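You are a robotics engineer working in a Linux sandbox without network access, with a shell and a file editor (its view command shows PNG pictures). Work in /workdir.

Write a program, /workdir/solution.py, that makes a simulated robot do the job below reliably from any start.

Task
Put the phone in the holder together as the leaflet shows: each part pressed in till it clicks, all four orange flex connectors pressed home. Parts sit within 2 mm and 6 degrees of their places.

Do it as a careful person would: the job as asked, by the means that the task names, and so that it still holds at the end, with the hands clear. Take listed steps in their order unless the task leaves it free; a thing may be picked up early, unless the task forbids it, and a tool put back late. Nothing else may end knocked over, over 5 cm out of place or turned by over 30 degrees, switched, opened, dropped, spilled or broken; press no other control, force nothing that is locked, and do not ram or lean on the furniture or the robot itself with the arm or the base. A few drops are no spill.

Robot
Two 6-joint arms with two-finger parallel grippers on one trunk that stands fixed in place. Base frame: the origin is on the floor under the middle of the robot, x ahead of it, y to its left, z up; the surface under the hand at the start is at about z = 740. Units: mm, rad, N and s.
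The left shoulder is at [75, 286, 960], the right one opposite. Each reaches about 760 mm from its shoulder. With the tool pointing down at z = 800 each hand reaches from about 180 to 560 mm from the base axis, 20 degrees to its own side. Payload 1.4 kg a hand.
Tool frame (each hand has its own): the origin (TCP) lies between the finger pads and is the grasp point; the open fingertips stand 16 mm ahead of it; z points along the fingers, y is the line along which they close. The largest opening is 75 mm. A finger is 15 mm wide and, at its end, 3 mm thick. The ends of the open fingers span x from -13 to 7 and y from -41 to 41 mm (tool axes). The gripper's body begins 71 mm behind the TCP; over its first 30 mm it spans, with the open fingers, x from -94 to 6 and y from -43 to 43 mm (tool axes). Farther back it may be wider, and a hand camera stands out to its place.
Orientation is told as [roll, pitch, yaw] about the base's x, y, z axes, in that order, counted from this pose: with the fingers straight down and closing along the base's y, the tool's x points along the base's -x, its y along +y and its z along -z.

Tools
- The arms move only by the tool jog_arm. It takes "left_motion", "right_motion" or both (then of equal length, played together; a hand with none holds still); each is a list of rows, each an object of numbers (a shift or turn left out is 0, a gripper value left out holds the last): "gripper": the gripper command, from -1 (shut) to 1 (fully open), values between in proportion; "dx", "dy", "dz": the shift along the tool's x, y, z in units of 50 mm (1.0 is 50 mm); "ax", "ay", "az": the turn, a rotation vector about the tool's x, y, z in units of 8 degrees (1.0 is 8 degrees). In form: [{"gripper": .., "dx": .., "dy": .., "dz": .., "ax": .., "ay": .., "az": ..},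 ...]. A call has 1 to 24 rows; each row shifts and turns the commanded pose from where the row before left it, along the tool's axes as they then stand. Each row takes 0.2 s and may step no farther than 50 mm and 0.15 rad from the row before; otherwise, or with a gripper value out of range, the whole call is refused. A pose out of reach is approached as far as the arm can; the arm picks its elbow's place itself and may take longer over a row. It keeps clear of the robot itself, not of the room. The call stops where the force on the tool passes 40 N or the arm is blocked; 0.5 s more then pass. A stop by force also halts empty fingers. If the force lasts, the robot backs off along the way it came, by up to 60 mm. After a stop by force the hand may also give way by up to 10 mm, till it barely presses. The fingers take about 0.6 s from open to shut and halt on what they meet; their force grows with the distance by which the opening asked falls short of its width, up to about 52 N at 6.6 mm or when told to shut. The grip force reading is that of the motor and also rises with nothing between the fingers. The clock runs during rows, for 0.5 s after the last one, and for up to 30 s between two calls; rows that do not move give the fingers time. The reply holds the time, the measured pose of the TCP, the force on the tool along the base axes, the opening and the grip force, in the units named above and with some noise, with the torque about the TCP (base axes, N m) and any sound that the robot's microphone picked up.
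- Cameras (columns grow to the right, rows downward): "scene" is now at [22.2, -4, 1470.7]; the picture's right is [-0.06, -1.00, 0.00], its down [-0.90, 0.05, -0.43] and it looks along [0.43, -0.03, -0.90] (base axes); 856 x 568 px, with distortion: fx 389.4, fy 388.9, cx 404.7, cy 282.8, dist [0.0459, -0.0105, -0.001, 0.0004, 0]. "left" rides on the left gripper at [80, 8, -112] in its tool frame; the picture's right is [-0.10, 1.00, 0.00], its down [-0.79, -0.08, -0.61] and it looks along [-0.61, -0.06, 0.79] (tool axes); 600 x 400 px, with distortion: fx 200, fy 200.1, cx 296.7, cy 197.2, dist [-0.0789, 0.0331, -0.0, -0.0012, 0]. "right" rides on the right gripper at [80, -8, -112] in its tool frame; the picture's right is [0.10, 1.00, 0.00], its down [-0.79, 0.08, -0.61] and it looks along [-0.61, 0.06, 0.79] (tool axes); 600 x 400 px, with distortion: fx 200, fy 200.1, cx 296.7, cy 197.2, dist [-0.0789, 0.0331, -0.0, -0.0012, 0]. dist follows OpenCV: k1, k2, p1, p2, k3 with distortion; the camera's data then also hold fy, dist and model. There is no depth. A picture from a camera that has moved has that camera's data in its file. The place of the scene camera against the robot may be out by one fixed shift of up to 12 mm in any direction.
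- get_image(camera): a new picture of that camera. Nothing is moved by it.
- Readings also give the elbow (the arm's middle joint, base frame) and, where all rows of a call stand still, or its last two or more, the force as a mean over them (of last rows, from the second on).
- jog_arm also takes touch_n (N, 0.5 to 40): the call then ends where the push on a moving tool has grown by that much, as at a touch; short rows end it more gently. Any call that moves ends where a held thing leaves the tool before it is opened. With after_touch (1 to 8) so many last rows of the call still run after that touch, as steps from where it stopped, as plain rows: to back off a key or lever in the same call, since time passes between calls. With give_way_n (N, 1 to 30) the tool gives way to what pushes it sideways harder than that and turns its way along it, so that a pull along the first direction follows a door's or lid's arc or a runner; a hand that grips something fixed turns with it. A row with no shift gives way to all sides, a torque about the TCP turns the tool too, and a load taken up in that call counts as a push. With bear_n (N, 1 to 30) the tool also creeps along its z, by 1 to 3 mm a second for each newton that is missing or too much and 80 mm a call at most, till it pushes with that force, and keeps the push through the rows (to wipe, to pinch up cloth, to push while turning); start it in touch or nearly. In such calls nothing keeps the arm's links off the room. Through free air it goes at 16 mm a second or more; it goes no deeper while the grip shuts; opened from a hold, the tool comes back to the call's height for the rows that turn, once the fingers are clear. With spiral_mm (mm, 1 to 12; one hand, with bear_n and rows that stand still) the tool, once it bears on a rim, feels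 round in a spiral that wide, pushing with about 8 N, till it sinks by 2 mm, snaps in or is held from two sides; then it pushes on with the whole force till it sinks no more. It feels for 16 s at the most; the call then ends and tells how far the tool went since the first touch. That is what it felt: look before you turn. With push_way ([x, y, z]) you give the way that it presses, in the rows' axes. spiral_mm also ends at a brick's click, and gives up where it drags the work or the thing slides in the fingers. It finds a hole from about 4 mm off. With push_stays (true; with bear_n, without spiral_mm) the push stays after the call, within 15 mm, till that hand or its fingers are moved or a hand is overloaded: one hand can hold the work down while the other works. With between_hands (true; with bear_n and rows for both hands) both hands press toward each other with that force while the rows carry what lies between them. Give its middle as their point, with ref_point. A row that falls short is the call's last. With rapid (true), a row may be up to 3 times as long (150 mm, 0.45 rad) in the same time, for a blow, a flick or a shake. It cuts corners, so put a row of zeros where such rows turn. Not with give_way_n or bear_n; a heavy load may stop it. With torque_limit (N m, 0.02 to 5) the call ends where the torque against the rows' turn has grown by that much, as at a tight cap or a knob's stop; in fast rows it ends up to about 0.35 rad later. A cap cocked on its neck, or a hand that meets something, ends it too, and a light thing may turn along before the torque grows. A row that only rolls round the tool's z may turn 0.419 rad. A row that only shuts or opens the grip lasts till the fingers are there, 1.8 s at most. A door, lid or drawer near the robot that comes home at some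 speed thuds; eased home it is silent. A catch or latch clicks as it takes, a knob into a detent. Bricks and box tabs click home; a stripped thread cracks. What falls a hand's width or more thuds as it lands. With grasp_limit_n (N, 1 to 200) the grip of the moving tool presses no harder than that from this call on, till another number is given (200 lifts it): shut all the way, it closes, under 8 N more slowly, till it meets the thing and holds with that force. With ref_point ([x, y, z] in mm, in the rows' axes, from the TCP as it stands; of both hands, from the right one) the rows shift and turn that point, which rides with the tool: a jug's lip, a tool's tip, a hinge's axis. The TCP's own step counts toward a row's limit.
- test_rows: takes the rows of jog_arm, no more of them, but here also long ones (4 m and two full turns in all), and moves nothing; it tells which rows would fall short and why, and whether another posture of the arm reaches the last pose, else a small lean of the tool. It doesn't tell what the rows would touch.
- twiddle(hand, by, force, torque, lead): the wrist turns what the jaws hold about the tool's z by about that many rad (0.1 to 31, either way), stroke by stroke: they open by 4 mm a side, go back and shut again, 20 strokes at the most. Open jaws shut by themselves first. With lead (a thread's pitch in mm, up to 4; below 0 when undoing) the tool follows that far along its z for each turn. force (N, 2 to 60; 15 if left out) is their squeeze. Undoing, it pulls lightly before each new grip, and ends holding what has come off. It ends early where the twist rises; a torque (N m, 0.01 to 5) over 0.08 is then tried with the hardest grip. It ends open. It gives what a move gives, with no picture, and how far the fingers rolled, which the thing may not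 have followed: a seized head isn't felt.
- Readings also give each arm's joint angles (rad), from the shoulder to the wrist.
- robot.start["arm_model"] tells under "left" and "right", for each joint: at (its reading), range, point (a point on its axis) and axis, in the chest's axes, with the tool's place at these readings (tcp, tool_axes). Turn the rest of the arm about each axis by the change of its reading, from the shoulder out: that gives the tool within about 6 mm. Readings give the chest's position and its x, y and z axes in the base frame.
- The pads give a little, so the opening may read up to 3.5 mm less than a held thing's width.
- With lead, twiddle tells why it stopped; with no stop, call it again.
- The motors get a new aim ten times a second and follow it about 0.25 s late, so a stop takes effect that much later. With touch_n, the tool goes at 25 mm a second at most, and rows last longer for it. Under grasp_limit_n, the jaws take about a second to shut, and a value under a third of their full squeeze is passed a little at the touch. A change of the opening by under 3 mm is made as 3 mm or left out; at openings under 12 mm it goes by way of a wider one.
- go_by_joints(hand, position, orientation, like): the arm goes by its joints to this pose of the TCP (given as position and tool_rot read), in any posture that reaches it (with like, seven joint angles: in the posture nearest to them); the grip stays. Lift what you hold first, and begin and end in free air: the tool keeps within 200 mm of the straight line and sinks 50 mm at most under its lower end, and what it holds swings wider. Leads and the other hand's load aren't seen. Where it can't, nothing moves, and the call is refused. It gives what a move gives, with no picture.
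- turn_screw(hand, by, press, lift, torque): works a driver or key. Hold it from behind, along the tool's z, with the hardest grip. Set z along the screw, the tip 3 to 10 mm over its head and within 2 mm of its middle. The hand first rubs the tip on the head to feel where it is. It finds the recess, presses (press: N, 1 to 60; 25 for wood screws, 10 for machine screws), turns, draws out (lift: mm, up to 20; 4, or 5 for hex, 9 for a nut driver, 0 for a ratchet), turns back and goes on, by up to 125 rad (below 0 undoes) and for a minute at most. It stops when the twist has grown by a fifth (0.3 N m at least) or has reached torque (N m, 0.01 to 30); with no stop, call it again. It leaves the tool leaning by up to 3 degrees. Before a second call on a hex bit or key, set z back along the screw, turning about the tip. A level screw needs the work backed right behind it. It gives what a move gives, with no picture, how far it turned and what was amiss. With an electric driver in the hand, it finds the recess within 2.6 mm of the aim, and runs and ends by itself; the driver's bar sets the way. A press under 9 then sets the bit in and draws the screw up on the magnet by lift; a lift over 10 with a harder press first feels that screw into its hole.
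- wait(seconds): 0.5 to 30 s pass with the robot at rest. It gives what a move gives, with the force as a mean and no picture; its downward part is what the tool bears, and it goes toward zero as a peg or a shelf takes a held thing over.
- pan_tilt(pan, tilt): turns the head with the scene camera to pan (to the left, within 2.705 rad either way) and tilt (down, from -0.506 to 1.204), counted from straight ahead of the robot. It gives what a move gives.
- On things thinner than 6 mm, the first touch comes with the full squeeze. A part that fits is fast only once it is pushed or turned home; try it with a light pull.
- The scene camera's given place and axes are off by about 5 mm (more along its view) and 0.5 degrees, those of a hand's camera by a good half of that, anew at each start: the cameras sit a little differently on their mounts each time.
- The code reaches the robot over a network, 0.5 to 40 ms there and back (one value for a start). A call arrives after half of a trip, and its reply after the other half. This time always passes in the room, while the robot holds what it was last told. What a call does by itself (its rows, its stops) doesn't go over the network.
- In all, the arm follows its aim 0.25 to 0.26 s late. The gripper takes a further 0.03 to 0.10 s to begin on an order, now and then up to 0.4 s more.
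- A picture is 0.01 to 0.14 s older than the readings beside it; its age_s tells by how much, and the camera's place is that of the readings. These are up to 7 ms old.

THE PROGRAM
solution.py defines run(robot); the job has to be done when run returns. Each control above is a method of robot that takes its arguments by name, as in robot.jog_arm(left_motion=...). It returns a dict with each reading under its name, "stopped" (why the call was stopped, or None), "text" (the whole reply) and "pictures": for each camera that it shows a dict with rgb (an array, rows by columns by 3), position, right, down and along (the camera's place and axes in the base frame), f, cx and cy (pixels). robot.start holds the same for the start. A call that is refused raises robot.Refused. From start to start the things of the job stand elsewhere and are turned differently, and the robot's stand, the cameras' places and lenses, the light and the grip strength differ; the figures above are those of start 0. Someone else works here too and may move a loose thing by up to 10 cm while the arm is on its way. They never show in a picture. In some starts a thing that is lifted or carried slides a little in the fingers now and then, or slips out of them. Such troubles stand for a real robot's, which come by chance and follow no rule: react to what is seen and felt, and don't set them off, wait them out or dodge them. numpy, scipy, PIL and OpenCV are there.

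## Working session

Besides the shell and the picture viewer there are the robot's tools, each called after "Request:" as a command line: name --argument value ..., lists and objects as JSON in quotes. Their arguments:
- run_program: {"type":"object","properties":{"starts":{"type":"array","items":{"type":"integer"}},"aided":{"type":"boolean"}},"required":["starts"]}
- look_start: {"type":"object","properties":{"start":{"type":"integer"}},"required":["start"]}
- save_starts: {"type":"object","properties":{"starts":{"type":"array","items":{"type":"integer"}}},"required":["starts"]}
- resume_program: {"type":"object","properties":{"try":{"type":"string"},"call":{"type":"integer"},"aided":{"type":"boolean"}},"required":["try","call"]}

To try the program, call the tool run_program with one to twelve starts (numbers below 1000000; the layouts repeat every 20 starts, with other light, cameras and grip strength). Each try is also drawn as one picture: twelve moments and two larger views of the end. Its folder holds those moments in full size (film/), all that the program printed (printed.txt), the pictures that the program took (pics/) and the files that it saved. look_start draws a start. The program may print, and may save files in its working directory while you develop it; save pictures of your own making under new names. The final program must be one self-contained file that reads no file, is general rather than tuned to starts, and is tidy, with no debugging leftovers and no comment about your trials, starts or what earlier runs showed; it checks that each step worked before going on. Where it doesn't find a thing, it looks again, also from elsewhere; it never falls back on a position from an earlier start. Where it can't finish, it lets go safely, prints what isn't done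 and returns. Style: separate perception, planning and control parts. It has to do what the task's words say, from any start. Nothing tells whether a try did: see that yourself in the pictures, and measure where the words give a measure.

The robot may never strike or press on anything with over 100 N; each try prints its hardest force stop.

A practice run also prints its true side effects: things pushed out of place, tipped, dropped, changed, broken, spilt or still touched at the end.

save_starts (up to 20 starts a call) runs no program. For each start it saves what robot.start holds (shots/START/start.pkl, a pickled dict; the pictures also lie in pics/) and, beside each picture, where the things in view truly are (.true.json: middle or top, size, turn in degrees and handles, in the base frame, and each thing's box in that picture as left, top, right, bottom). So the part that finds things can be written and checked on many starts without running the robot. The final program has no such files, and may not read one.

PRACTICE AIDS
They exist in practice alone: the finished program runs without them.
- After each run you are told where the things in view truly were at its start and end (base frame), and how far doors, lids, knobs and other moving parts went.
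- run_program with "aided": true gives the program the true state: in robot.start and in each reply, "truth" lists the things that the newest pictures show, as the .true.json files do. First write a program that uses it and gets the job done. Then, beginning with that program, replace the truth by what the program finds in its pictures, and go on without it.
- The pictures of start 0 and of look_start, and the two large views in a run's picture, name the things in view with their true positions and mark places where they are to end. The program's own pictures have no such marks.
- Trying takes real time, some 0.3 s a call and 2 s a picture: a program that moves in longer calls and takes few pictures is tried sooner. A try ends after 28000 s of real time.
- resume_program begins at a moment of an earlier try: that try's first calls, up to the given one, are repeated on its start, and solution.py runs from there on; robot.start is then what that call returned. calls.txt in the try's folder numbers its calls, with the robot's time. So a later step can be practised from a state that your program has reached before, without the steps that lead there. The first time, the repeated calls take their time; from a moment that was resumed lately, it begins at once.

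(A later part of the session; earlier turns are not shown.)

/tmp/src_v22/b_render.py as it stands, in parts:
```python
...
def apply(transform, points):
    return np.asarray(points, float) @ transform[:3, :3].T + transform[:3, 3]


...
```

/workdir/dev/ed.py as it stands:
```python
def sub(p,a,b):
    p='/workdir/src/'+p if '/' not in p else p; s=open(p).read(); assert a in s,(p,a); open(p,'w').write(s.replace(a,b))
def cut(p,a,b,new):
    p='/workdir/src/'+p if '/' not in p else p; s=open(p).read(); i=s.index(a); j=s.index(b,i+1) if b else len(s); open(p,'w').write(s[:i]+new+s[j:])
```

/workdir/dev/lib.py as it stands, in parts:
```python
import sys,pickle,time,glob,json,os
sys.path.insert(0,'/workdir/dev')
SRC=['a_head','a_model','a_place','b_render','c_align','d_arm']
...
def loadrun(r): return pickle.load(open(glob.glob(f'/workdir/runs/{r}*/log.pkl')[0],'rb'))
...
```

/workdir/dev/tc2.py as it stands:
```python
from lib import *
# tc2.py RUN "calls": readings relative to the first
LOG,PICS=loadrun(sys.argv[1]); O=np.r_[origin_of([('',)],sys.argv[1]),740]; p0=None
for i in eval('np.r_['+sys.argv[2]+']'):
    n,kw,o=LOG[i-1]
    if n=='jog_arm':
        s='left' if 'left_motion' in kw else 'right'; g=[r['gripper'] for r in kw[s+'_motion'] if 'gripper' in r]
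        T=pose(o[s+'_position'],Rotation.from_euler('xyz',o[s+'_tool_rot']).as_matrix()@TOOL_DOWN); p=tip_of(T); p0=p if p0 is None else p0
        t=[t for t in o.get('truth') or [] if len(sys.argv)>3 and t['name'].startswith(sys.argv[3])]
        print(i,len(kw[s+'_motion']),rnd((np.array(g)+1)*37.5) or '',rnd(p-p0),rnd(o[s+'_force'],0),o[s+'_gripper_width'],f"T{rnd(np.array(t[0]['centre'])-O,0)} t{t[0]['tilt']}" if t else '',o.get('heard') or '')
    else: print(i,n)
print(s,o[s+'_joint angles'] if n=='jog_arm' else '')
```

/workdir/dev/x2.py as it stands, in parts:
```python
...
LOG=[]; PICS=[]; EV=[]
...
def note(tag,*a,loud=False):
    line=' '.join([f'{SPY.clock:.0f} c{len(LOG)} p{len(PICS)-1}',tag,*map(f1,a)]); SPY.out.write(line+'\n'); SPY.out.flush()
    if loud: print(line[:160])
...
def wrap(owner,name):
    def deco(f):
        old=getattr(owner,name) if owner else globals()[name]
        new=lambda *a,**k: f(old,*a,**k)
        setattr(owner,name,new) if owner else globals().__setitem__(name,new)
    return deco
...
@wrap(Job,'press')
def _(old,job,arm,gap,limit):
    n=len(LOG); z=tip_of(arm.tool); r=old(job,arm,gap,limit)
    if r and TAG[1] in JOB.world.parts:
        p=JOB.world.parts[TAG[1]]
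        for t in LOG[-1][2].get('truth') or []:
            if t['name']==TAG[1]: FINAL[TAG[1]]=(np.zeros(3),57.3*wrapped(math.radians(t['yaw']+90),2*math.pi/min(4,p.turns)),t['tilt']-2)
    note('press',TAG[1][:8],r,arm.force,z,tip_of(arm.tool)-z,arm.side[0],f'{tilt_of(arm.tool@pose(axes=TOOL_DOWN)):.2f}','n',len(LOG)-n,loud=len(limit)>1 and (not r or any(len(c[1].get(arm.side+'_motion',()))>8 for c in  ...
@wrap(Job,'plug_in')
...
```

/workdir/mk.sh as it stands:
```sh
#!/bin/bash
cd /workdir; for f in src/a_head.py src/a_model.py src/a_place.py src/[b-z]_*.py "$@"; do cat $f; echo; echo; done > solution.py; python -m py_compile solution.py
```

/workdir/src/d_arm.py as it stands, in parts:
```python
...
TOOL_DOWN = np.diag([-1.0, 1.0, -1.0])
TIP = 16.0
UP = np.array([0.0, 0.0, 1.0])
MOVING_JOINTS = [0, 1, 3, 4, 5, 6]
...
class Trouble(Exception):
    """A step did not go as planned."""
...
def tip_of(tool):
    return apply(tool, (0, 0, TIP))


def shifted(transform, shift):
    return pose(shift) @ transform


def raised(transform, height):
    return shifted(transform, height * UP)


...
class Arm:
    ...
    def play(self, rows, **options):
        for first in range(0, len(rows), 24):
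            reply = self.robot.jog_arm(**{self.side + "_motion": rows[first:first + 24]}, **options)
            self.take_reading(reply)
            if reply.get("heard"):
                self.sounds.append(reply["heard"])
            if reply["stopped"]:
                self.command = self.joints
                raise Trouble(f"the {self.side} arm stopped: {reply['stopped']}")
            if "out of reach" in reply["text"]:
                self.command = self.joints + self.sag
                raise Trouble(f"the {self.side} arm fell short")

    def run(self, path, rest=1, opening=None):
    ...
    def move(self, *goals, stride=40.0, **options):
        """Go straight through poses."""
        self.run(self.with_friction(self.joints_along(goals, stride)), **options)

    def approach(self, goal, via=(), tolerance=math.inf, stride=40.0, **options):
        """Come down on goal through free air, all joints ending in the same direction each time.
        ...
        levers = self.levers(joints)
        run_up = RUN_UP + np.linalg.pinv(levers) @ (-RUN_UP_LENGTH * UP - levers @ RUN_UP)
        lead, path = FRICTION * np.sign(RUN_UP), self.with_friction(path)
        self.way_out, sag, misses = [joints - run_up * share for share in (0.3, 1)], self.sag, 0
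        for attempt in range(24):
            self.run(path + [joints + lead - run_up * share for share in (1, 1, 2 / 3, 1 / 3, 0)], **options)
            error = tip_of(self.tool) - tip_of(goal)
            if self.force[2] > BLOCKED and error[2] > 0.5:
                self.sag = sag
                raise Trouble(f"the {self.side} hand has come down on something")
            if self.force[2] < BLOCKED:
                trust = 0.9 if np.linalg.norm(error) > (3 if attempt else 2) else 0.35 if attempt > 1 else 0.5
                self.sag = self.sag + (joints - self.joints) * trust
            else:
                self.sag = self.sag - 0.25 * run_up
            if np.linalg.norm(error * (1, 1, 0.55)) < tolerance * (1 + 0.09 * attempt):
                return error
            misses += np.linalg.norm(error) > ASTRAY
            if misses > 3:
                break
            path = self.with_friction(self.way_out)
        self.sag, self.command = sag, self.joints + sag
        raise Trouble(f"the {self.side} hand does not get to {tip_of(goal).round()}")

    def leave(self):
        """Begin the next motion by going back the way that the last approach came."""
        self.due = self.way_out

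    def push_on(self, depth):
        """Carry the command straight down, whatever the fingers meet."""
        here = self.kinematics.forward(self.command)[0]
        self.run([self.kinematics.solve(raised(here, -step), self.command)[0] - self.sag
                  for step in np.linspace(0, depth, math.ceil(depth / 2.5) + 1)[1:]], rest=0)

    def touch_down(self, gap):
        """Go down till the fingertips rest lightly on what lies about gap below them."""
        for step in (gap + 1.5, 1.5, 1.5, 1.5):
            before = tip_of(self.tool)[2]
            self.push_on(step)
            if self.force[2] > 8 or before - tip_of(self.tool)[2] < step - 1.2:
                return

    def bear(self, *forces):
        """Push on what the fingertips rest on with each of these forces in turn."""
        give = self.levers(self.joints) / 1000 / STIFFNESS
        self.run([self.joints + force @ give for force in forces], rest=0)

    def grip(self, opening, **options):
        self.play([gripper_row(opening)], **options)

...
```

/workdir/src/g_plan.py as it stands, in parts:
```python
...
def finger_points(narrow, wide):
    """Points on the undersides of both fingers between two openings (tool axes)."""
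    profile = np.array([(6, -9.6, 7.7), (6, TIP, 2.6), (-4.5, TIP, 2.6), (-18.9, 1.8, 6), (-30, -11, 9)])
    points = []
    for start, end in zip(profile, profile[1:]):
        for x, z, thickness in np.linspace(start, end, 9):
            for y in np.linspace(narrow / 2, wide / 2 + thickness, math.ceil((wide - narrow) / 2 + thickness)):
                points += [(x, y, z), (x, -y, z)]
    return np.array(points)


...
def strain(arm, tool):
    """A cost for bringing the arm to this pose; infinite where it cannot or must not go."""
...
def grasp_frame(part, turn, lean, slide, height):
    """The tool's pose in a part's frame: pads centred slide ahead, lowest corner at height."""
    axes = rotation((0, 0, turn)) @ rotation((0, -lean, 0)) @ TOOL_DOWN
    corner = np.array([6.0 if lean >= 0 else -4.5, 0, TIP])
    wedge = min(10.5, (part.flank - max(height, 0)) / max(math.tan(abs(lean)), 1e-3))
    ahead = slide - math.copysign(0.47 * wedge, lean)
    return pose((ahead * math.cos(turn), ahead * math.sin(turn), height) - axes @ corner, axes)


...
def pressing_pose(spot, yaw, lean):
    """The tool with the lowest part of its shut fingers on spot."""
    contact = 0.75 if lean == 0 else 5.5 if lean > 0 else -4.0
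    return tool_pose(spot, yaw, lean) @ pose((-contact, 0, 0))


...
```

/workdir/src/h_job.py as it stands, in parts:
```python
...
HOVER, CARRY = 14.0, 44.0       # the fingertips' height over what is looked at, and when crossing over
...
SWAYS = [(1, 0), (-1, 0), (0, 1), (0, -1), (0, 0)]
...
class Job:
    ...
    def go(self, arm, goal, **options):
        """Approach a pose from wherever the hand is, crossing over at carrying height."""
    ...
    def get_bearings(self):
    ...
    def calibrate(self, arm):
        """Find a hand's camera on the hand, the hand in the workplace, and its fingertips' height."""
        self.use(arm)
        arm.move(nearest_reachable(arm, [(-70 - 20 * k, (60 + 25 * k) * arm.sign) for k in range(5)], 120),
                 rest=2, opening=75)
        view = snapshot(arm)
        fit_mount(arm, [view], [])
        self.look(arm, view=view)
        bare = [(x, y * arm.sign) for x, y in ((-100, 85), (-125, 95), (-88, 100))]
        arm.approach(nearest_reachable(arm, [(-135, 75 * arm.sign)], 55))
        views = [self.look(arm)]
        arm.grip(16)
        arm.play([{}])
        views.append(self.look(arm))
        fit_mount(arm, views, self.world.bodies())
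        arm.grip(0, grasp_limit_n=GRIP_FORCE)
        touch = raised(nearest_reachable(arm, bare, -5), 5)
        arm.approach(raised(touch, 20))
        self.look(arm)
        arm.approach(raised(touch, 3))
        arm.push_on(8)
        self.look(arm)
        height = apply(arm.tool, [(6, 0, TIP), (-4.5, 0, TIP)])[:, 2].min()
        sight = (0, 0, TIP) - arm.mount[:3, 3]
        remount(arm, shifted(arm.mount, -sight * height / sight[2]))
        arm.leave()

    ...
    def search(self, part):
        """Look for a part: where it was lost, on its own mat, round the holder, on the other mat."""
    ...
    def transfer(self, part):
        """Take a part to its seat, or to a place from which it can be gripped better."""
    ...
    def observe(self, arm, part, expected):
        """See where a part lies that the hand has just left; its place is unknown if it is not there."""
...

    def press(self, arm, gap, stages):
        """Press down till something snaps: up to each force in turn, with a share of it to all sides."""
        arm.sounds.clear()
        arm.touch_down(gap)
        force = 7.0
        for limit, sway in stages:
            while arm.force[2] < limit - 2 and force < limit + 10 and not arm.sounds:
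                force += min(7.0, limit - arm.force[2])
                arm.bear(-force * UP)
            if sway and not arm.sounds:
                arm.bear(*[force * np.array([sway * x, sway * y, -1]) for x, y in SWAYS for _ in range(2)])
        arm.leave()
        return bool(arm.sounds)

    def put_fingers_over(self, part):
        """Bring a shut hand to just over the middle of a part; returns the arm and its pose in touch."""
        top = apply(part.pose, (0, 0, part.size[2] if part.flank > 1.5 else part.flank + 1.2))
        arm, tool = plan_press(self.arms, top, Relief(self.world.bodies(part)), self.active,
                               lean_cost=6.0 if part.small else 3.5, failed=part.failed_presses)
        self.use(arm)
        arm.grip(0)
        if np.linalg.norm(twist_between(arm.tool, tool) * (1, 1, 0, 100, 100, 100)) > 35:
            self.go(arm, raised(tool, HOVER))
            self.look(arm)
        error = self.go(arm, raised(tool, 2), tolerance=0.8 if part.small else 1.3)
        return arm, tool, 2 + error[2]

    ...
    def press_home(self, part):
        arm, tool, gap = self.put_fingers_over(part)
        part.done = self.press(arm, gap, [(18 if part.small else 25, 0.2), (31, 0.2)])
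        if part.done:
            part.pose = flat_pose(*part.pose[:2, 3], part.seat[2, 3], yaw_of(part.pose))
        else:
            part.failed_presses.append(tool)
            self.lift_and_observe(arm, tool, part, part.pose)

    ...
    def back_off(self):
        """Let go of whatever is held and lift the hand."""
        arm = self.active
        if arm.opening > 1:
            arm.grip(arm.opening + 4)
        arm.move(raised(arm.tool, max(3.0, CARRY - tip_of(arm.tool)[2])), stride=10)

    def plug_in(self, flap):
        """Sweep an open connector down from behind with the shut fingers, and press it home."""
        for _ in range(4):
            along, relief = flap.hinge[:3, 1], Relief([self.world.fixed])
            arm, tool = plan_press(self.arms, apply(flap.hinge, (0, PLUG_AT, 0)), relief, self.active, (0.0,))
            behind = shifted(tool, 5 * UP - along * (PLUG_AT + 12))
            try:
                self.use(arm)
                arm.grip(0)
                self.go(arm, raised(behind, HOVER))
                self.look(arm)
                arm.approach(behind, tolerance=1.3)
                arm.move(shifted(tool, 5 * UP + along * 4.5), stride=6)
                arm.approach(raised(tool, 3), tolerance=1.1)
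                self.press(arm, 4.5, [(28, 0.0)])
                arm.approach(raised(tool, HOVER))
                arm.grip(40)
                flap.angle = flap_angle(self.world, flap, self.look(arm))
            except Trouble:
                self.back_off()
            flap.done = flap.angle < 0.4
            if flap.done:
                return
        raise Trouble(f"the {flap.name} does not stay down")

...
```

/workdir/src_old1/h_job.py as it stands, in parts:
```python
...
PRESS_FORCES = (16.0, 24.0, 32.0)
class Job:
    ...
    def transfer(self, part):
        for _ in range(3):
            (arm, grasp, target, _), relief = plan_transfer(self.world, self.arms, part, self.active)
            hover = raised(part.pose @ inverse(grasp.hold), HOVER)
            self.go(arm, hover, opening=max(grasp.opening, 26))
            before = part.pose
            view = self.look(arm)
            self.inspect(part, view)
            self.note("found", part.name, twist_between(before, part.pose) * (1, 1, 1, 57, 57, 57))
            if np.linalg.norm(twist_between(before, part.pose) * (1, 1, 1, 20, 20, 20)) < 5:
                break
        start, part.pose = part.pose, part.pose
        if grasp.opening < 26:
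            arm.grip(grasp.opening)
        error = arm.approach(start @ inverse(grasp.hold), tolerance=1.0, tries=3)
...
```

```bash
cd /workdir/runs && grep -h "press\| put " 029*/notes.txt | cut -c1-140; cd ../dev; python tc2.py 029_start121 176:190,197:210,226:234 earph
```

```text
98 c50 p15 put light se [0.4 -0.3 0] [0.3 0.1 -1.3] 0.85 T[0 0.2 1.6] y0 t0/0 1
108 c56 p16 press light se True [-5.8 2.8 11.1] [-17.5 75.9 23.8] [-0.1 2 -5.2] l 0.01 n 2
133 c71 p19 put selfie c [-0.4 -0.2 0] [0.4 0.6 0] 0.56 T[0 0.2 1.5] y0 t0/0 1
153 c82 p20 press selfie c True [-5 2.3 9.4] [1.2 77.2 22.2] [0.5 2 -3.2] l 0.01 n 2
179 c97 p24 put earpiece [-0.4 0.3 0] [-0.1 -0.1 -0.4] 0.86 T[-0.1 0.2 1.6] y0 t0/0 2
203 c109 p25 press earpiece True [-2.2 2.1 18] [24.8 76.1 24.1] [-2.5 3 -5.4] l 0.29 n 4
265 c130 p31 put vibratio [-0.3 0.2 0] [0.7 -0.2 0] 0.70 T[0.6 -0.7 1.6] y1 t0/0 1
275 c136 p32 press vibratio True [-6.2 -1.4 9.2] [28 -58.6 23] [0.8 -2.8 -4.5] r 0.01 n 2
305 c153 p35 put earphone [0.1 0.1 0] [-0.3 0.3 -0.2] 0.92 T[0.4 0.2 1.1] y0 t0/0 1
314 c159 p35 press earphone True [5.1 2.2 11.5] [22.5 -72.6 24.2] [1.6 -2.3 -4.7] r 0.00 n 3
102 c52 p15 put light se [-0.3 0 0] [-0.7 0 -1.5] 0.73 T[-1 0.2 1.6] y0 t0/0 1
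122 c63 p15 press light se True [-3 0 16.3] [-19.2 75.3 23.1] [0.8 2.1 -5.2] l 0.00 n 3
146 c78 p19 put selfie c [-0.2 -0.5 0] [-0.4 -0.1 0] 0.45 T[0 0.2 1.5] y-1 t0/0 2
164 c87 p20 press selfie c True [-4.5 -0.2 10.1] [-0.9 76 23.3] [0.3 3.7 -5] l 0.00 n 4
193 c103 p24 put earpiece [0.2 0.5 0] [0.3 -0.2 0.6] 0.78 T[0.9 0.2 1.6] y1 t0/0 2
215 c113 p25 press earpiece True [2.3 -0.2 10.8] [20.9 76.6 24.1] [-1.1 2.4 -5.3] l 0.01 n 2
299 c138 p32 put vibratio [0.6 0.2 0] [0.1 -0.6 0] 0.80 T[-0.4 -0.7 1.6] y0 t0/0 2
313 c146 p33 press vibratio True [-0.3 -0.8 19.4] [31 -61.4 25.6] [-3.6 5.3 -8.6] l 0.44 n 4
370 c177 p40 put earphone [-0.2 -0.1 0] [-0.7 -0.1 0.4] 0.70 T[0.4 -0.8 1.1] y0 t0/0 1
421 c208 p41 press earphone False [-5.2 4.2 36.1] [25.7 -72.3 25.3] [-11 4.7 -18.1] l 0.41 n 8
425 c211 p42 put earphone [-0.7 -0.1 0.4] [-0.2 -0.2 1.3] 0.70 T[0.4 0.2 1.1] y1 t0/0 1
466 c234 p47 press earphone True [-1.1 -0.3 19.4] [26.2 -74.2 27.4] [-4 5.1 -9.9] l 0.42 n 4
107 c53 p15 put light se [-0.2 0.6 0] [0.2 0.7 1.9] 0.82 T[0 0.2 1.6] y-1 t0/0 1
114 c58 p15 press light se True [2.8 -2.6 17.5] [-17.7 75.9 23.8] [1 2.6 -5.7] l 0.01 n 3
136 c72 p18 put selfie c [0 -0.1 0] [0.1 0.9 0] 0.58 T[0 0.2 1.5] y0 t0/0 1
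144 c77 p18 press selfie c True [-2.4 0.1 6.4] [0.2 76.3 22.8] [1.4 2.2 -3.3] l 0.00 n 2
196 c100 p24 put earpiece [0.1 -0.5 0] [-0.7 0.1 1.9] 0.75 T[-0.1 0.2 1.6] y3 t0/0 1
206 c106 p25 press earpiece True [-6.6 1.4 9.7] [20.7 75.6 23.1] [1 1.6 -4.2] l 0.01 n 2
280 c129 p31 put vibratio [-0.2 0.3 0] [0.9 -0.1 0] 0.63 T[0.6 0.3 1.6] y2 t0/0 1
310 c144 p32 press vibratio True [7.2 -3.8 10.3] [33.6 -56.3 25.9] [-0.4 1.8 -6.6] l 0.15 n 2
332 c157 p35 put earphone [0.3 -0.4 0] [-0.1 0.3 2.1] 0.83 T[0.4 0.2 1.1] y0 t0/0 1
359 c171 p36 press earphone True [3.7 -3 16.8] [26.3 -68.9 26.2] [1.4 2.1 -7.7] l 0.15 n 3
176 1 [30] [0, 0, 0] [-4, -5, 0] 30.2 T[22, -73, 20] t0 
177 get_image
178 15  [-332.5, -397.9, 146.7] [4, 0, 1] 30.2 T[22, -73, 20] t0 
179 1 [0] [-325.8, 291.5, 150.1] [2, 0, -1] 0.0 T[22, -73, 20] t0 
180 22  [4.4, -15.3, -1.9] [0, 1, 2] 0.0 T[22, -73, 20] t0 
181 get_image
182 6  [1.8, -16.1, -17.3] [-2, 2, 3] 0.0 T[22, -73, 20] t0 
183 2  [1.9, -16.5, -18.3] [0, 1, 5] 0.0 T[22, -73, 20] t0 
184 1  [0.1, -15.1, -21.7] [0, 0, 10] 0.0 T[22, -73, 19] t10 
185 1  [-2.2, -14.7, -24] [4, -2, 18] 0.0 T[22, -73, 19] t9 
186 12  [-2.9, -14.4, -24.3] [2, -1, 18] 0.0 T[21, -73, 19] t8 
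187 1  [-4.8, -12.5, -27.2] [-1, 1, 21] 0.0 T[21, -72, 19] t8 
188 1  [-7.5, -11.9, -32.7] [6, -4, 26] 0.0 T[21, -72, 19] t9 
189 1  [-9, -11.3, -36] [8, -4, 34] 0.0 T[21, -72, 19] t8 
197 4  [1.1, -15.4, -7.4] [2, 0, -3] 0.0 T[22, -72, 20] t0 
198 1 [0] [1.1, -15.4, -7.2] [2, 0, -3] 0.0 T[22, -72, 20] t0 
199 6  [2.6, -17.3, -18.9] [3, -2, 6] 0.0 T[22, -72, 20] t4 
200 8  [1.6, -16.1, -18.2] [1, 0, 4] 0.0 T[22, -72, 20] t1 
201 1  [1.7, -16, -19.2] [3, -2, 6] 0.0 T[22, -72, 20] t10 
202 1  [0.1, -14.9, -22.9] [3, -1, 17] 0.0 T[22, -72, 19] t13 
203 10  [-0.8, -14.4, -23.7] [-4, 4, 17] 0.0 T[22, -72, 19] t13 
204 1  [-4, -13.6, -26.5] [1, 0, 20] 0.0 T[22, -72, 19] t13 
205 1  [-5.5, -12.8, -29.1] [4, -1, 26] 0.0 T[22, -72, 19] t14 
206 1  [-7.9, -12.2, -34.3] [5, -2, 28] 0.0 T[22, -72, 19] t15 
207 1  [-8.7, -12.5, -36.3] [-5, 4, 35] 0.0 T[22, -72, 19] t14 
208 15  [-9.5, -11.5, -36.5] [-5, 4, 36] 0.0 T[22, -72, 20] t23 
209 9  [3.5, -17.5, -6.9] [1, 0, 1] 0.0 T[22, -72, 20] t0 
226 1 [0] [-25.6, -46.8, 3.6] [0, 0, -1] 0.0 T[22, -72, 20] t0 
227 13  [1.4, -17.7, -1.8] [1, -1, 1] 0.0 T[22, -72, 20] t0 
228 get_image
229 6  [1.7, -18.5, -14.3] [2, -1, 2] 0.0 T[22, -72, 20] t0 
230 8  [1.3, -17.4, -15.3] [1, 0, 2] 0.0 T[22, -72, 20] t0 
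231 2  [1.1, -17, -18.2] [0, 0, 6] 0.0 T[22, -72, 20] t1 
232 1  [-0.8, -14, -21.5] [5, -4, 11] 0.0 T[22, -72, 20] t9 
233 1  [-2.3, -12.6, -23.6] [3, -3, 17] 0.0 T[22, -72, 19] t9 
left [0.504, 1.052, 0.0, 1.08, 0.569, 1.562, 0.051]
```

```bash
cd /workdir && cat > dev/x6.py <<'E'
def _run(robot):
    job=Job(robot); job.get_bearings(); part=job.world.parts['earphone jack']
    job.search(part); job.transfer(part); arm=job.active
    for lean in (0.45,0.15,-0.3):
        top=apply(part.pose,(0,0,4)); tool=pressing_pose(top,0,lean)
        if strain(arm,tool)>10: print('skip',lean); continue
        job.go(arm,raised(tool,HOVER),opening=40); job.observe(arm,part,part.pose); arm.grip(0)
        top=apply(part.pose,(0,0,4)); tool=pressing_pose(top,0,lean); line=[]
        for dx in (0,1,-1,2,-2,3,-3,0,1.5,-1.5):
            t=shifted(tool,(dx,0,0)); e=arm.approach(raised(t,1),tolerance=0.6); arm.push_on(2.8+e[2])
            T=[x for x in LOG[-1][2]['truth'] if x['name']==part.name][0]
            line.append((round(float(tip_of(arm.tool)[0]-tip_of(tool)[0]),1),T['tilt'],round(float(arm.force[2])),round(float(tip_of(arm.tool)[2]-tip_of(tool)[2]),1))); arm.leave()
            if arm.sounds: print('snapped'); break
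        print(lean,sorted(line))
        if arm.sounds: break
E
./mk.sh dev/x2.py dev/x6.py
```

```text
(no output)
```

Request:
run_program --starts '[205,206]' --aided true

```text
start 205: the program ran to its end; ended at 294 s after 156 calls; force stops 0; side effects: ph jack is still touched; picture: runs/030_start205/film.png
truly, at the start (base frame, mm): earpiece middle [351.0, 382.0, 745.0], turned -110.0 degrees; light sensor middle [311.0, 375.0, 752.0], turned -85.0 degrees; logic board middle [466.0, 265.0, 751.0], turned -95.0 degrees; copper shield middle [339.0, 285.0, 744.0], turned -101.0 degrees; tin shield middle [403.0, 258.0, 744.0], turned -82.0 degrees; main camera middle [397.0, 356.0, 745.0], turned -78.0 degrees; wide-angle camera middle [414.0, 325.0, 752.0], turned -95.0 degrees; port board middle [313.0, -93.0, 745.0], turned -82.0 degrees; brass shield middle [372.0, -174.0, 744.0], turned -81.0 degrees; vibration motor middle [314.0, -187.0, 752.0], turned -90.0 degrees; loudspeaker middle [406.0, -87.0, 745.0], turned -106.0 degrees; earphone jack middle [358.0, -123.0, 745.0], turned -81.0 degrees; pouch battery middle [469.0, -89.0, 752.0], turned -92.0 degrees; camera cover middle [483.0, 371.0, 750.0], turned -83.0 degrees; speaker cover middle [468.0, -187.0, 750.0], turned -94.0 degrees; display connector middle [431.0, 128.0, 765.0], turned to 120.0 degrees (shut 0.0, open 125.0)
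truly, at the end (base frame, mm): selfie camera middle [311.0, 255.0, 752.0], turned -82.0 degrees; earpiece middle [351.0, 382.0, 745.0], turned -110.0 degrees; light sensor middle [311.0, 375.0, 752.0], turned -85.0 degrees; logic board middle [466.0, 265.0, 751.0], turned -95.0 degrees; copper shield middle [339.0, 285.0, 744.0], turned -101.0 degrees; tin shield middle [403.0, 258.0, 744.0], turned -82.0 degrees; main camera middle [397.0, 356.0, 745.0], turned -78.0 degrees; wide-angle camera middle [414.0, 325.0, 752.0], turned -95.0 degrees; port board middle [313.0, -93.0, 745.0], turned -82.0 degrees; brass shield middle [372.0, -174.0, 744.0], turned -81.0 degrees; vibration motor middle [314.0, -187.0, 752.0], turned -90.0 degrees; loudspeaker middle [406.0, -87.0, 745.0], turned -106.0 degrees; earphone jack middle [448.0, 28.0, 760.0], turned -92.0 degrees; pouch battery middle [469.0, -89.0, 752.0], turned -92.0 degrees; camera cover middle [483.0, 371.0, 750.0], turned -83.0 degrees; speaker cover middle [468.0, -187.0, 750.0], turned -94.0 degrees
truly, parts that move: display connector turns from 0 (shut) to 125 (open) degrees: 120 at the start, 120 to 120 on the way, 120 at the end
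0.45 [(-2.1, 1, 3, -0.3), (-1.4, 8, 6, -0.9), (-0.7, 1, 4, -0.3), (-0.7, 1, 6, 0.3), (-0.3, 1, 6, 0.0), (0.3, 0, 4, 0.2), (0.7, 0, 5, 0.2), (1.6, 1, 6, 0.2), (2.6, 3, 7, -0.0), (3.5, 1, 4, -0.1)]
0.15 [(-3.2, 7, 5, -0.0), (-2.4, 7, 5, 0.1), (-1.6, 5, 4, -0.2), (-1.0, 1, 3, -0.1), (0.0, 1, 4, 0.2), (0.3, 2, 7, -0.4), (1.2, 2, 7, -0.0), (1.4, 0, 6, -0.3), (1.9, 0, 3, 0.2), (3.5, 1, 3, 0.1)]
skip -0.3
294 c156 p17 FINAL unseen ['light', 'selfi', 'earpi', 'logic', 'tin s', 'coppe', 'wide-', 'main ', 'port ', 'brass', 'vibra', 'earph', 'louds', 'pouch', 'speak'
done 0 0 clock 294 calls 156 pics 18 real 407 cpu 30

start 206: the program ran to its end; ended at 266 s after 142 calls; force stops 0; side effects: ph jack is still touched; picture: runs/030_start206/film.png
truly, at the start (base frame, mm): earpiece middle [264.0, 396.0, 745.0], turned -96.0 degrees; light sensor middle [261.0, 425.0, 752.0], turned -85.0 degrees; logic board middle [421.0, 320.0, 751.0], turned -94.0 degrees; copper shield middle [312.0, 304.0, 751.0], turned -83.0 degrees; tin shield middle [331.0, 423.0, 744.0], turned -83.0 degrees; main camera middle [355.0, 318.0, 745.0], turned -89.0 degrees; wide-angle camera middle [364.0, 375.0, 752.0], turned -95.0 degrees; port board middle [264.0, -13.0, 752.0], turned -85.0 degrees; brass shield middle [306.0, -59.0, 744.0], turned -95.0 degrees; vibration motor middle [264.0, -137.0, 752.0], turned -90.0 degrees; loudspeaker middle [360.0, -50.0, 745.0], turned -104.0 degrees; earphone jack middle [346.0, -134.0, 745.0], turned -82.0 degrees; pouch battery middle [418.0, -33.0, 752.0], turned -87.0 degrees; camera cover middle [434.0, 425.0, 750.0], turned -90.0 degrees; speaker cover middle [418.0, -137.0, 750.0], turned -94.0 degrees; display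 connector middle [381.0, 178.0, 765.0], turned to 120.0 degrees (shut 0.0, open 125.0)
truly, at the end (base frame, mm): selfie camera middle [261.0, 305.0, 752.0], turned -82.0 degrees; earpiece middle [264.0, 396.0, 745.0], turned -96.0 degrees; light sensor middle [261.0, 425.0, 752.0], turned -85.0 degrees; logic board middle [421.0, 320.0, 751.0], turned -94.0 degrees; copper shield middle [312.0, 304.0, 751.0], turned -83.0 degrees; tin shield middle [331.0, 423.0, 744.0], turned -83.0 degrees; main camera middle [355.0, 318.0, 745.0], turned -89.0 degrees; port board middle [264.0, -13.0, 752.0], turned -85.0 degrees; brass shield middle [306.0, -59.0, 744.0], turned -95.0 degrees; vibration motor middle [264.0, -137.0, 752.0], turned -90.0 degrees; loudspeaker middle [360.0, -50.0, 745.0], turned -104.0 degrees; earphone jack middle [398.0, 79.0, 760.0], turned -96.0 degrees; pouch battery middle [418.0, -33.0, 752.0], turned -87.0 degrees; camera cover middle [434.0, 425.0, 750.0], turned -90.0 degrees; speaker cover middle [418.0, -137.0, 750.0], turned -94.0 degrees; port connector middle [376.0, 105.0, 766.0], turned to 120.0 degrees (shut 0.0, open 125.0)
truly, parts that move: display connector turns from 0 (shut) to 125 (open) degrees: 120 at the start, 120 to 120 on the way, 120 at the end; port connector turns from 0 (shut) to 125 (open) degrees: 120 at the start, 120 to 120 on the way, 120 at the end; pouch battery connector turns from 0 (shut) to 125 (open) degrees: 95 at the start, 95 to 95 on the way, 95 at the end
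0.45 [(-2.7, 1, 4, -0.2), (-1.9, 1, 5, -0.1), (-0.8, 9, 5, -0.2), (-0.7, 2, 7, -0.0), (-0.1, 1, 6, 0.5), (0.1, 1, 5, 0.5), (1.5, 0, 6, 0.3), (1.6, 1, 7, 0.1), (2.1, 1, 8, 0.3), (2.4, 1, 6, 0.5)]
0.15 [(-2.6, 7, 5, -0.3), (-1.7, 1, 3, 0.2), (-1.4, 3, 4, 0.1), (-0.9, 4, 7, -0.3), (-0.5, 4, 7, -0.3), (-0.0, 1, 4, 0.0), (0.7, 4, 7, -0.6), (1.7, 0, 4, -0.0), (2.1, 1, 7, -0.1), (3.1, 1, 5, -0.1)]
skip -0.3
266 c142 p17 FINAL unseen ['light', 'selfi', 'earpi', 'logic', 'tin s', 'coppe', 'wide-', 'main ', 'port ', 'brass', 'vibra', 'earph', 'louds', 'pouch', 'speak'
done 0 0 clock 266 calls 142 pics 18 real 386 cpu 28
```

```bash
cd /workdir/runs && grep -h ">>" 029_start121/notes.txt | cut -c1-400; grep -n "commanded pose" -r 029_start121/calls.txt 029_start121/printed.txt | cut -c1-500 | head -3; cd ../dev;  python tc2.py 029_start121 182,189:197 earph
```

```text
393 c190 p41 >> stopped in row 11 (left hand): the force on the tool passed its limit at 40 N (the readings are from after the stop); the commanded pose is now the measured one
029_start121/printed.txt:3:393 c190 p41 >> stopped in row 11 (left hand): the force on the tool passed its limit at 40 N (the readings are from after the stop); the commanded pose is now 
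182 6  [0, 0, 0] [-2, 2, 3] 0.0 T[22, -73, 20] t0 
189 1  [-10.8, 4.8, -18.7] [8, -4, 34] 0.0 T[21, -72, 19] t8 
190 17  [-0.1, 3.9, -5.1] [-7, 4, 15] 0.0 T[21, -72, 19] t7 
191 4  [-8.4, 11, -1.2] [-3, 3, -2] 0.0 T[21, -71, 20] t0 
192 1 [0] [-9.3, 11.3, -0.9] [-4, 1, -2] 0.0 T[21, -71, 20] t0 
193 10  [-11.2, 9, -8.7] [-5, 1, 16] 0.0 T[22, -72, 20] t2 
194 8  [-10.8, 7.7, -8.4] [-3, 2, 16] 0.0 T[22, -72, 20] t2 
195 8  [-9.2, 7.6, -7.8] [1, -2, 12] 0.0 T[22, -72, 20] t8 
196 8  [-1.8, 0.5, -3.7] [-10, 7, 7] 0.0 T[23, -73, 20] t11 
left [0.545, 1.091, 0.0, 0.988, 0.668, 1.784, 0.532]
```

```bash
cd /workdir/dev && cat > /tmp/e1.py <<'E'
import sys; sys.path.insert(0,'/workdir/dev')
from ed import *
sub('d_arm.py','TIP = 16.0\n','TIP, NEAR_EDGE, FAR_EDGE = 16.0, 7.0, -4.5      # the fingers\' end face in tool axes: its z, and its ends in x\n')
sub('g_plan.py','[(6, -9.6, 7.7), (6, TIP, 2.6), (-4.5, TIP, 2.6), (-18.9','[(6.5, -9.6, 7.7), (6.5, TIP, 2.6), (FAR_EDGE, TIP, 2.6), (-18.9')
sub('g_plan.py','[6.0 if lean >= 0 else -4.5, 0, TIP]','[NEAR_EDGE if lean >= 0 else FAR_EDGE, 0, TIP]')
sub('g_plan.py','wedge = min(10.5, (part','wedge = min(NEAR_EDGE - FAR_EDGE, (part')
sub('g_plan.py','contact = 0.75 if lean == 0 else 5.5 if lean > 0 else -4.0','contact = NEAR_EDGE if lean > 0 else FAR_EDGE if lean < 0 else (NEAR_EDGE + FAR_EDGE) / 2')
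sub('h_job.py','[(6, 0, TIP), (-4.5, 0, TIP)]','[(NEAR_EDGE, 0, TIP), (FAR_EDGE, 0, TIP)]')
cut('h_job.py','    def press(self','    def put_fingers_over','''    def press(self, arm, gap, sway=0.0):
        """Press down ever harder till something snaps; at last a share of the force goes to all sides."""
        arm.sounds.clear()
        arm.touch_down(gap)
        for force in PRESS_FORCES:
            if not arm.sounds and arm.force[2] < PRESS_FORCES[-1] - 3:
                arm.bear(-force * UP)
        if sway and not arm.sounds:
            arm.bear(*[24 * np.array([sway * x, sway * y, -1]) for x, y in SWAYS for _ in range(2)])
        arm.leave()
        return bool(arm.sounds)

''')
sub('h_job.py','[(18 if part.small else 25, 0.2), (31, 0.2)])','0.2)')
sub('h_job.py','self.press(arm, 4.5, [(28, 0.0)])','self.press(arm, 4.0)')
sub('h_job.py','SWAYS =','PRESS_FORCES = (12, 19, 25, 29, 31, 33)\nSWAYS =')
sub('h_job.py','''        arm.move(raised(arm.tool, max(3.0, CARRY - tip_of(arm.tool)[2])), stride=10)
''','''        for _ in range(3):
            arm.move(raised(arm.tool, max(3.0, CARRY - tip_of(arm.tool)[2])), stride=10)
            arm.resume()
            if tip_of(arm.tool)[2] > CARRY - 6:
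                return
''')
sub('d_arm.py','''                self.command = self.joints + self.sag
                raise Trouble(f"the {self.side} arm fell short")
''','''                self.resume()
                raise Trouble(f"the {self.side} arm fell short")

    def resume(self):
        """Go on from where the hand is, whatever it was last told."""
        self.command = self.joints + self.sag
''')
sub('d_arm.py','''        self.sag, self.command = sag, self.joints + sag
''','''        self.sag = sag
        self.resume()
''')
sub('/workdir/dev/x2.py',"def _(old,job,arm,gap,limit):\n    n=len(LOG); z=tip_of(arm.tool); r=old(job,arm,gap,limit)","def _(old,job,arm,gap,sway=0):\n    n=len(LOG); z=tip_of(arm.tool); r=old(job,arm,gap,sway)")
sub('/workdir/dev/x2.py',"loud=len(limit)>1 and","loud=sway and")
E
python /tmp/e1.py; cat > x7.py <<'E'
ORDER=['port board','vibration motor','earphone jack']
DRAG_TEST='port board'
_st=seat_targets
def seat_targets(part,at):
    return [(shifted(t,OFF if part.name==DRAG_TEST else (0,0,0)),c) for t,c in _st(part,at)]
OFF=(3,2,0.8)
@wrap(Job,'drag')
def _(old,job,part):
    n=len(LOG); old(job,part); note('drag',len(LOG)-n,loud=True)
E
cd ..; ./mk.sh dev/x2.py dev/x7.py
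```

```text
(no output)
```

Request:
run_program --starts '[121,205]' --aided true

```text
start 121: the program ran to its end; ended at 228 s after 128 calls; force stops 0; side effects: none; picture: runs/031_start121/film.png
truly, at the start (base frame, mm): logic board middle [571.0, 270.0, 751.0], turned -94.0 degrees; copper shield middle [449.0, 283.0, 744.0], turned -90.0 degrees; tin shield middle [488.0, 344.0, 744.0], turned -77.0 degrees; main camera middle [510.0, 294.0, 745.0], turned -62.0 degrees; port board middle [414.0, -88.0, 745.0], turned -80.0 degrees; brass shield middle [489.0, -65.0, 744.0], turned -125.0 degrees; loudspeaker middle [487.0, -104.0, 745.0], turned -77.0 degrees; pouch battery middle [568.0, -83.0, 752.0], turned -87.0 degrees; camera cover middle [572.0, 379.0, 750.0], turned -89.0 degrees; speaker cover middle [568.0, -187.0, 750.0], turned -94.0 degrees; round cell middle [408.0, -430.0, 752.0], turned -90.0 degrees; round cell middle [408.0, -530.0, 752.0], turned 90.0 degrees; round cell middle [457.0, -430.0, 752.0], turned 90.0 degrees; round cell middle [457.0, -530.0, 752.0], turned -90.0 degrees; round cell middle [507.0, -430.0, 752.0], turned -90.0 degrees; round cell middle [507.0, -530.0, 752.0], turned 90.0 degrees
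truly, at the end (base frame, mm): logic board middle [571.0, 270.0, 751.0], turned -94.0 degrees; copper shield middle [449.0, 283.0, 744.0], turned -90.0 degrees; tin shield middle [488.0, 344.0, 744.0], turned -77.0 degrees; main camera middle [510.0, 294.0, 745.0], turned -62.0 degrees; port board middle [526.0, 34.0, 759.0], turned -89.0 degrees; brass shield middle [489.0, -65.0, 744.0], turned -125.0 degrees; vibration motor middle [553.0, 41.0, 759.0], turned -89.0 degrees; loudspeaker middle [487.0, -104.0, 745.0], turned -77.0 degrees; earphone jack middle [547.0, 28.0, 759.0], turned -90.0 degrees; pouch battery middle [568.0, -83.0, 752.0], turned -87.0 degrees; camera cover middle [572.0, 379.0, 750.0], turned -89.0 degrees; speaker cover middle [568.0, -187.0, 750.0], turned -94.0 degrees; round cell middle [408.0, -430.0, 752.0], turned -90.0 degrees; round cell middle [457.0, -430.0, 752.0], turned 90.0 degrees; round cell middle [408.0, -530.0, 752.0], turned 90.0 degrees; round cell middle [457.0, -530.0, 752.0], turned -90.0 degrees
truly, parts that move: display connector turns from 0 (shut) to 125 (open) degrees: 120 at the start, 120 to 120 on the way, 120 at the end; pouch battery connector turns from 0 (shut) to 125 (open) degrees: 95 at the start, 95 to 95 on the way, 95 at the end; port connector turns from 0 (shut) to 125 (open) degrees: 120 at the start, 120 to 120 on the way, 120 at the end; fingerprint connector turns from 0 (shut) to 125 (open) degrees: 120 at the start, 120 to 120 on the way, 120 at the end
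99 c51 p15 put port boa [2.7 2.3 0] [1.8 2 0.2] 0.46 T[2 0.9 1.3] y1 t2/0 1
120 c68 p17 drag 17
228 c128 p25 FINAL unseen ['light', 'selfi', 'earpi', 'logic', 'tin s', 'coppe', 'wide-', 'main ', 'brass', 'louds', 'pouch', 'speak', 'camer']
done 3 0 clock 228 calls 128 pics 26 real 269 cpu 37

start 205: the program ran to its end; ended at 280 s after 161 calls; force stops 0; side effects: none; picture: runs/031_start205/film.png
truly, at the start (base frame, mm): earpiece middle [351.0, 382.0, 745.0], turned -110.0 degrees; light sensor middle [311.0, 375.0, 752.0], turned -85.0 degrees; logic board middle [466.0, 265.0, 751.0], turned -95.0 degrees; copper shield middle [339.0, 285.0, 744.0], turned -101.0 degrees; tin shield middle [403.0, 258.0, 744.0], turned -82.0 degrees; main camera middle [397.0, 356.0, 745.0], turned -78.0 degrees; wide-angle camera middle [414.0, 325.0, 752.0], turned -95.0 degrees; port board middle [313.0, -93.0, 745.0], turned -82.0 degrees; brass shield middle [372.0, -174.0, 744.0], turned -81.0 degrees; vibration motor middle [314.0, -187.0, 752.0], turned -90.0 degrees; loudspeaker middle [406.0, -87.0, 745.0], turned -106.0 degrees; earphone jack middle [358.0, -123.0, 745.0], turned -81.0 degrees; pouch battery middle [469.0, -89.0, 752.0], turned -92.0 degrees; camera cover middle [483.0, 371.0, 750.0], turned -83.0 degrees; speaker cover middle [468.0, -187.0, 750.0], turned -94.0 degrees; display connector middle [431.0, 128.0, 765.0], turned to 120.0 degrees (shut 0.0, open 125.0)
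truly, at the end (base frame, mm): selfie camera middle [311.0, 255.0, 752.0], turned -82.0 degrees; earpiece middle [351.0, 382.0, 745.0], turned -110.0 degrees; logic board middle [466.0, 265.0, 751.0], turned -95.0 degrees; copper shield middle [339.0, 285.0, 744.0], turned -101.0 degrees; tin shield middle [403.0, 258.0, 744.0], turned -82.0 degrees; main camera middle [397.0, 356.0, 745.0], turned -78.0 degrees; wide-angle camera middle [414.0, 325.0, 752.0], turned -95.0 degrees; port board middle [426.0, 35.0, 761.0], turned -89.0 degrees; brass shield middle [372.0, -174.0, 744.0], turned -81.0 degrees; vibration motor middle [454.0, 43.0, 759.0], turned -77.0 degrees; loudspeaker middle [406.0, -87.0, 745.0], turned -106.0 degrees; earphone jack middle [448.0, 29.0, 760.0], turned -90.0 degrees; pouch battery middle [469.0, -89.0, 752.0], turned -92.0 degrees; camera cover middle [483.0, 371.0, 750.0], turned -83.0 degrees; speaker cover middle [468.0, -187.0, 750.0], turned -94.0 degrees; round cell middle [308.0, -430.0, 752.0], turned -90.0 degrees
truly, parts that move: display connector turns from 0 (shut) to 125 (open) degrees: 120 at the start, 120 to 120 on the way, 120 at the end; port connector turns from 0 (shut) to 125 (open) degrees: 120 at the start, 120 to 120 on the way, 120 at the end; pouch battery connector turns from 0 (shut) to 125 (open) degrees: 95 at the start, 95 to 95 on the way, 95 at the end
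108 c55 p15 put port boa [2.8 1.2 0] [3.6 -0.7 3.2] 0.74 T[4 -0.1 1.3] y3 t5/0 1
136 c81 p17 drag 26
222 c130 p25 put earphone [-0.6 0 0] [1.9 -1.4 -3.9] 0.84 T[-0.6 -1.8 5.1] y-6 t2/0 2
234 c137 p26 TROUBLE the fingers missed the earphone jack
249 c145 p29 search earphone jack ['earph'] [22.3 -71.5 18.2] T[-0.3 0.5 0.8] y-1 t3/0
280 c161 p30 FINAL unseen ['light', 'selfi', 'earpi', 'logic', 'tin s', 'coppe', 'wide-', 'main ', 'brass', 'louds', 'pouch', 'speak', 'camer'] port  [0 0.9 2.3
done 3 0 clock 280 calls 161 pics 31 real 344 cpu 34
```

```bash
cd /workdir/runs && cut -c1-200 031_start205/notes.txt | tail -22; cd ../dev; python tc2.py 031_start205 56:88 port | cut -c1-90; python - <<'E'
from lib import *
LOG,PICS=loadrun('031_start205')
last=None
for i,(n,kw,o) in enumerate(LOG):
    for t in o.get('truth') or []:
        if t['name']=='phone frame' and (t['centre'],t['tilt'],t['yaw'])!=last: last=(t['centre'],t['tilt'],t['yaw']); print(i+1,last)
E
```

```text
52 c38 p12 search port board ['port ', 'brass', 'vibra', 'earph', 'louds', 'pouch', 'speak'] [-113.1 -192.8 3] T[0.1 -0.2 0.2] y0 t0/0
82 c41 p13 hover port boa [-113 -192.9 3] [0.1 -0.1 0 0] 0.65 T[0 -0.1 0.2] y0 t0/0
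87 c44 p13 grip r [0.1 0 0.5] 25.2 26.0 lean -0.2 yaw 96.6 n 3
91 c46 p14 held [-1 1.4 -0.8 -1.3 0.7 0.1] T[0.2 -0.3 0.1] y-0 t0/1
108 c55 p15 put port boa [2.8 1.2 0] [3.6 -0.7 3.2] 0.74 T[4 -0.1 1.3] y3 t5/0 1
136 c81 p17 put port boa [0 0 3.2] [-1 0 0] 0.86 T[-1 -0.1 1.3] y0 t0/0 1
136 c81 p17 drag 26
143 c86 p17 press port boa True [-5.1 2.4 12.1] [0.9 -65.3 23.4] [2.6 2.7 -6.4] l 0.01 n 3
151 c89 p18 hover vibratio [-111.7 -287 9.9] [0.2 0 0 0] 0.69 T[-0.3 0 0.6] y0 t0/0
158 c93 p18 grip r [0.2 0 -0.2] 8.8 9.8 lean -0.3 yaw -0.4 n 4
162 c95 p19 held [0.6 -1 -0.3 -0.7 0.8 -0.5] T[-2.2 0.4 2.1] y1 t3/0
176 c103 p20 put vibratio [0.2 0.2 0] [0.4 -0.1 0] 0.70 T[0.6 0.3 1.6] y12 t0/0 1
198 c115 p21 press vibratio True [1.1 -1 12.9] [29.3 -58.3 24.3] [0.4 3.4 -5.6] l 0.01 n 3
201 c117 p22 hover earphone [-68.6 -222.8 3] [-0.2 -0.1 0 0.1] 0.92 T[0.6 -0.2 0] y-0 t0/0
206 c120 p22 grip l [-0.5 0 -1] 11.1 12.0 lean -0.3 yaw 9.3 n 3
210 c122 p23 held [0.3 -0.7 -1 0.2 0 0.5] T[0.5 0 0.3] y1 t1/0
222 c130 p25 put earphone [-0.6 0 0] [1.9 -1.4 -3.9] 0.84 T[-0.6 -1.8 5.1] y-6 t2/0 2
225 c132 p26 hover earphone [23.8 -73.8 18.1] [0.3 -0.1 0 -0.3] 0.88 T[-2.8 -0.2 3.9] y-2 t2/0
234 c137 p26 TROUBLE the fingers missed the earphone jack
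249 c145 p29 search earphone jack ['earph'] [22.3 -71.5 18.2] T[-0.3 0.5 0.8] y-1 t3/0
276 c158 p30 press earphone True [4.9 -2.6 13] [23.9 -71.6 23.5] [1.1 2.5 -3.9] l 0.01 n 3
280 c161 p30 FINAL unseen ['light', 'selfi', 'earpi', 'logic', 'tin s', 'coppe', 'wide-', 'main ', 'brass', 'louds', 'pouch', 'speak', 'camer'] port  [0 0.9 2.3] y1 t3 vibra [0.6 1.3 0.6] y13 t3 earph
56 14  [0, 0, 0] [3, 0, 1] 36.1 T[4, -66, 20] t5 
57 1 [0] [-5.8, 679.4, -1.1] [1, 0, 0] 0.0 T[4, -66, 20] t5 
58 20  [195.7, 365, -158.7] [-8, 6, 1] 0.0 T[4, -66, 20] t5 
59 get_image
60 6  [194.3, 365.7, -168.4] [2, -1, 1] 0.0 T[4, -66, 20] t5 
61 8  [195.4, 363.6, -167.9] [1, 0, 2] 0.0 T[4, -66, 20] t5 
62 2  [195.3, 364.3, -170.8] [-2, 1, 2] 0.0 T[4, -66, 20] t5 
63 1  [195.3, 364.2, -171.1] [-4, 3, 3] 0.0 T[4, -66, 20] t5 
64 1  [195.2, 364, -171.8] [-2, 2, 5] 0.0 T[4, -66, 20] t5 
65 1  [195.1, 364, -172.2] [0, 1, 7] 0.0 T[4, -66, 20] t5 
66 1  [196.3, 365.8, -172.4] [-7, 4, 8] 0.0 T[4, -66, 20] t5 
67 1  [195.8, 365.6, -172.3] [-4, 1, 8] 0.0 T[4, -66, 20] t5 
68 1  [195.8, 365.8, -172.3] [6, -4, 10] 0.0 T[4, -66, 20] t5 
69 1  [194.8, 365.9, -172.4] [6, -4, 10] 0.0 T[4, -66, 20] t5 
70 1  [194.9, 366.8, -172.2] [6, -4, 9] 0.0 T[4, -66, 20] t5 
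71 1  [194.4, 366.9, -172.2] [-5, 4, 8] 0.0 T[4, -66, 20] t5 
72 1  [194, 366.8, -172.4] [7, -4, 9] 0.0 T[3, -66, 20] t5 
73 1  [192.8, 366.3, -172.2] [7, -5, 11] 0.0 T[3, -66, 20] t5 
74 1  [192.5, 366.5, -172.1] [7, -4, 9] 0.0 T[3, -66, 20] t5 
75 1  [191.6, 366.1, -172.3] [8, -5, 10] 0.0 T[3, -66, 20] t5 
76 1  [190.9, 366.1, -171.9] [-3, 2, 4] 0.0 T[3, -65, 20] t5 
77 1  [190.4, 368.7, -172.4] [-8, 4, 5] 0.0 T[-1, -66, 20] t0 
78 2  [190.1, 368.1, -164.9] [-3, 1, -1] 0.0 T[-1, -66, 20] t0 
79 6  [195.9, 364.4, -157] [1, -1, 0] 0.0 T[-1, -66, 20] t0 
80 1 [40] [196.4, 364.3, -157.2] [-9, 5, 1] 40.0 T[-1, -66, 20] t0 
81 get_image
82 1 [0] [196.4, 364.9, -157.3] [1, -1, 1] 0.0 T[-1, -66, 20] t0 
83 6  [191.3, 365.6, -168] [2, 0, 2] 0.0 T[-1, -66, 20] t0 
84 2  [191.2, 366, -169.8] [-1, 0, 2] 0.0 T[-1, -66, 20] t0 
85 1  [193.1, 367.3, -172.2] [-4, 1, 5] 0.0 T[0, -66, 20] t0 
86 1  [193.8, 368.3, -174.5] [-5, 2, 12] 0.0 T[0, -66, 19] t0 snap
87 14  [-1.1, 678.1, -0.7] [4, 0, 2] 0.0 T[0, -66, 19] t0 
left [-0.232, -0.169, 0.0, 2.114, 1.218, 1.546, -0.227]
1 ([426.0, 100.0, 757.0], 0, -90.0)
126 ([426.0, 99.0, 759.0], 2, -90.0)
133 ([427.0, 98.0, 764.0], 12, -90.0)
134 ([426.0, 99.0, 763.0], 10, -90.0)
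135 ([427.0, 98.0, 764.0], 12, -90.0)
137 ([425.0, 100.0, 759.0], 3, -89.0)
```

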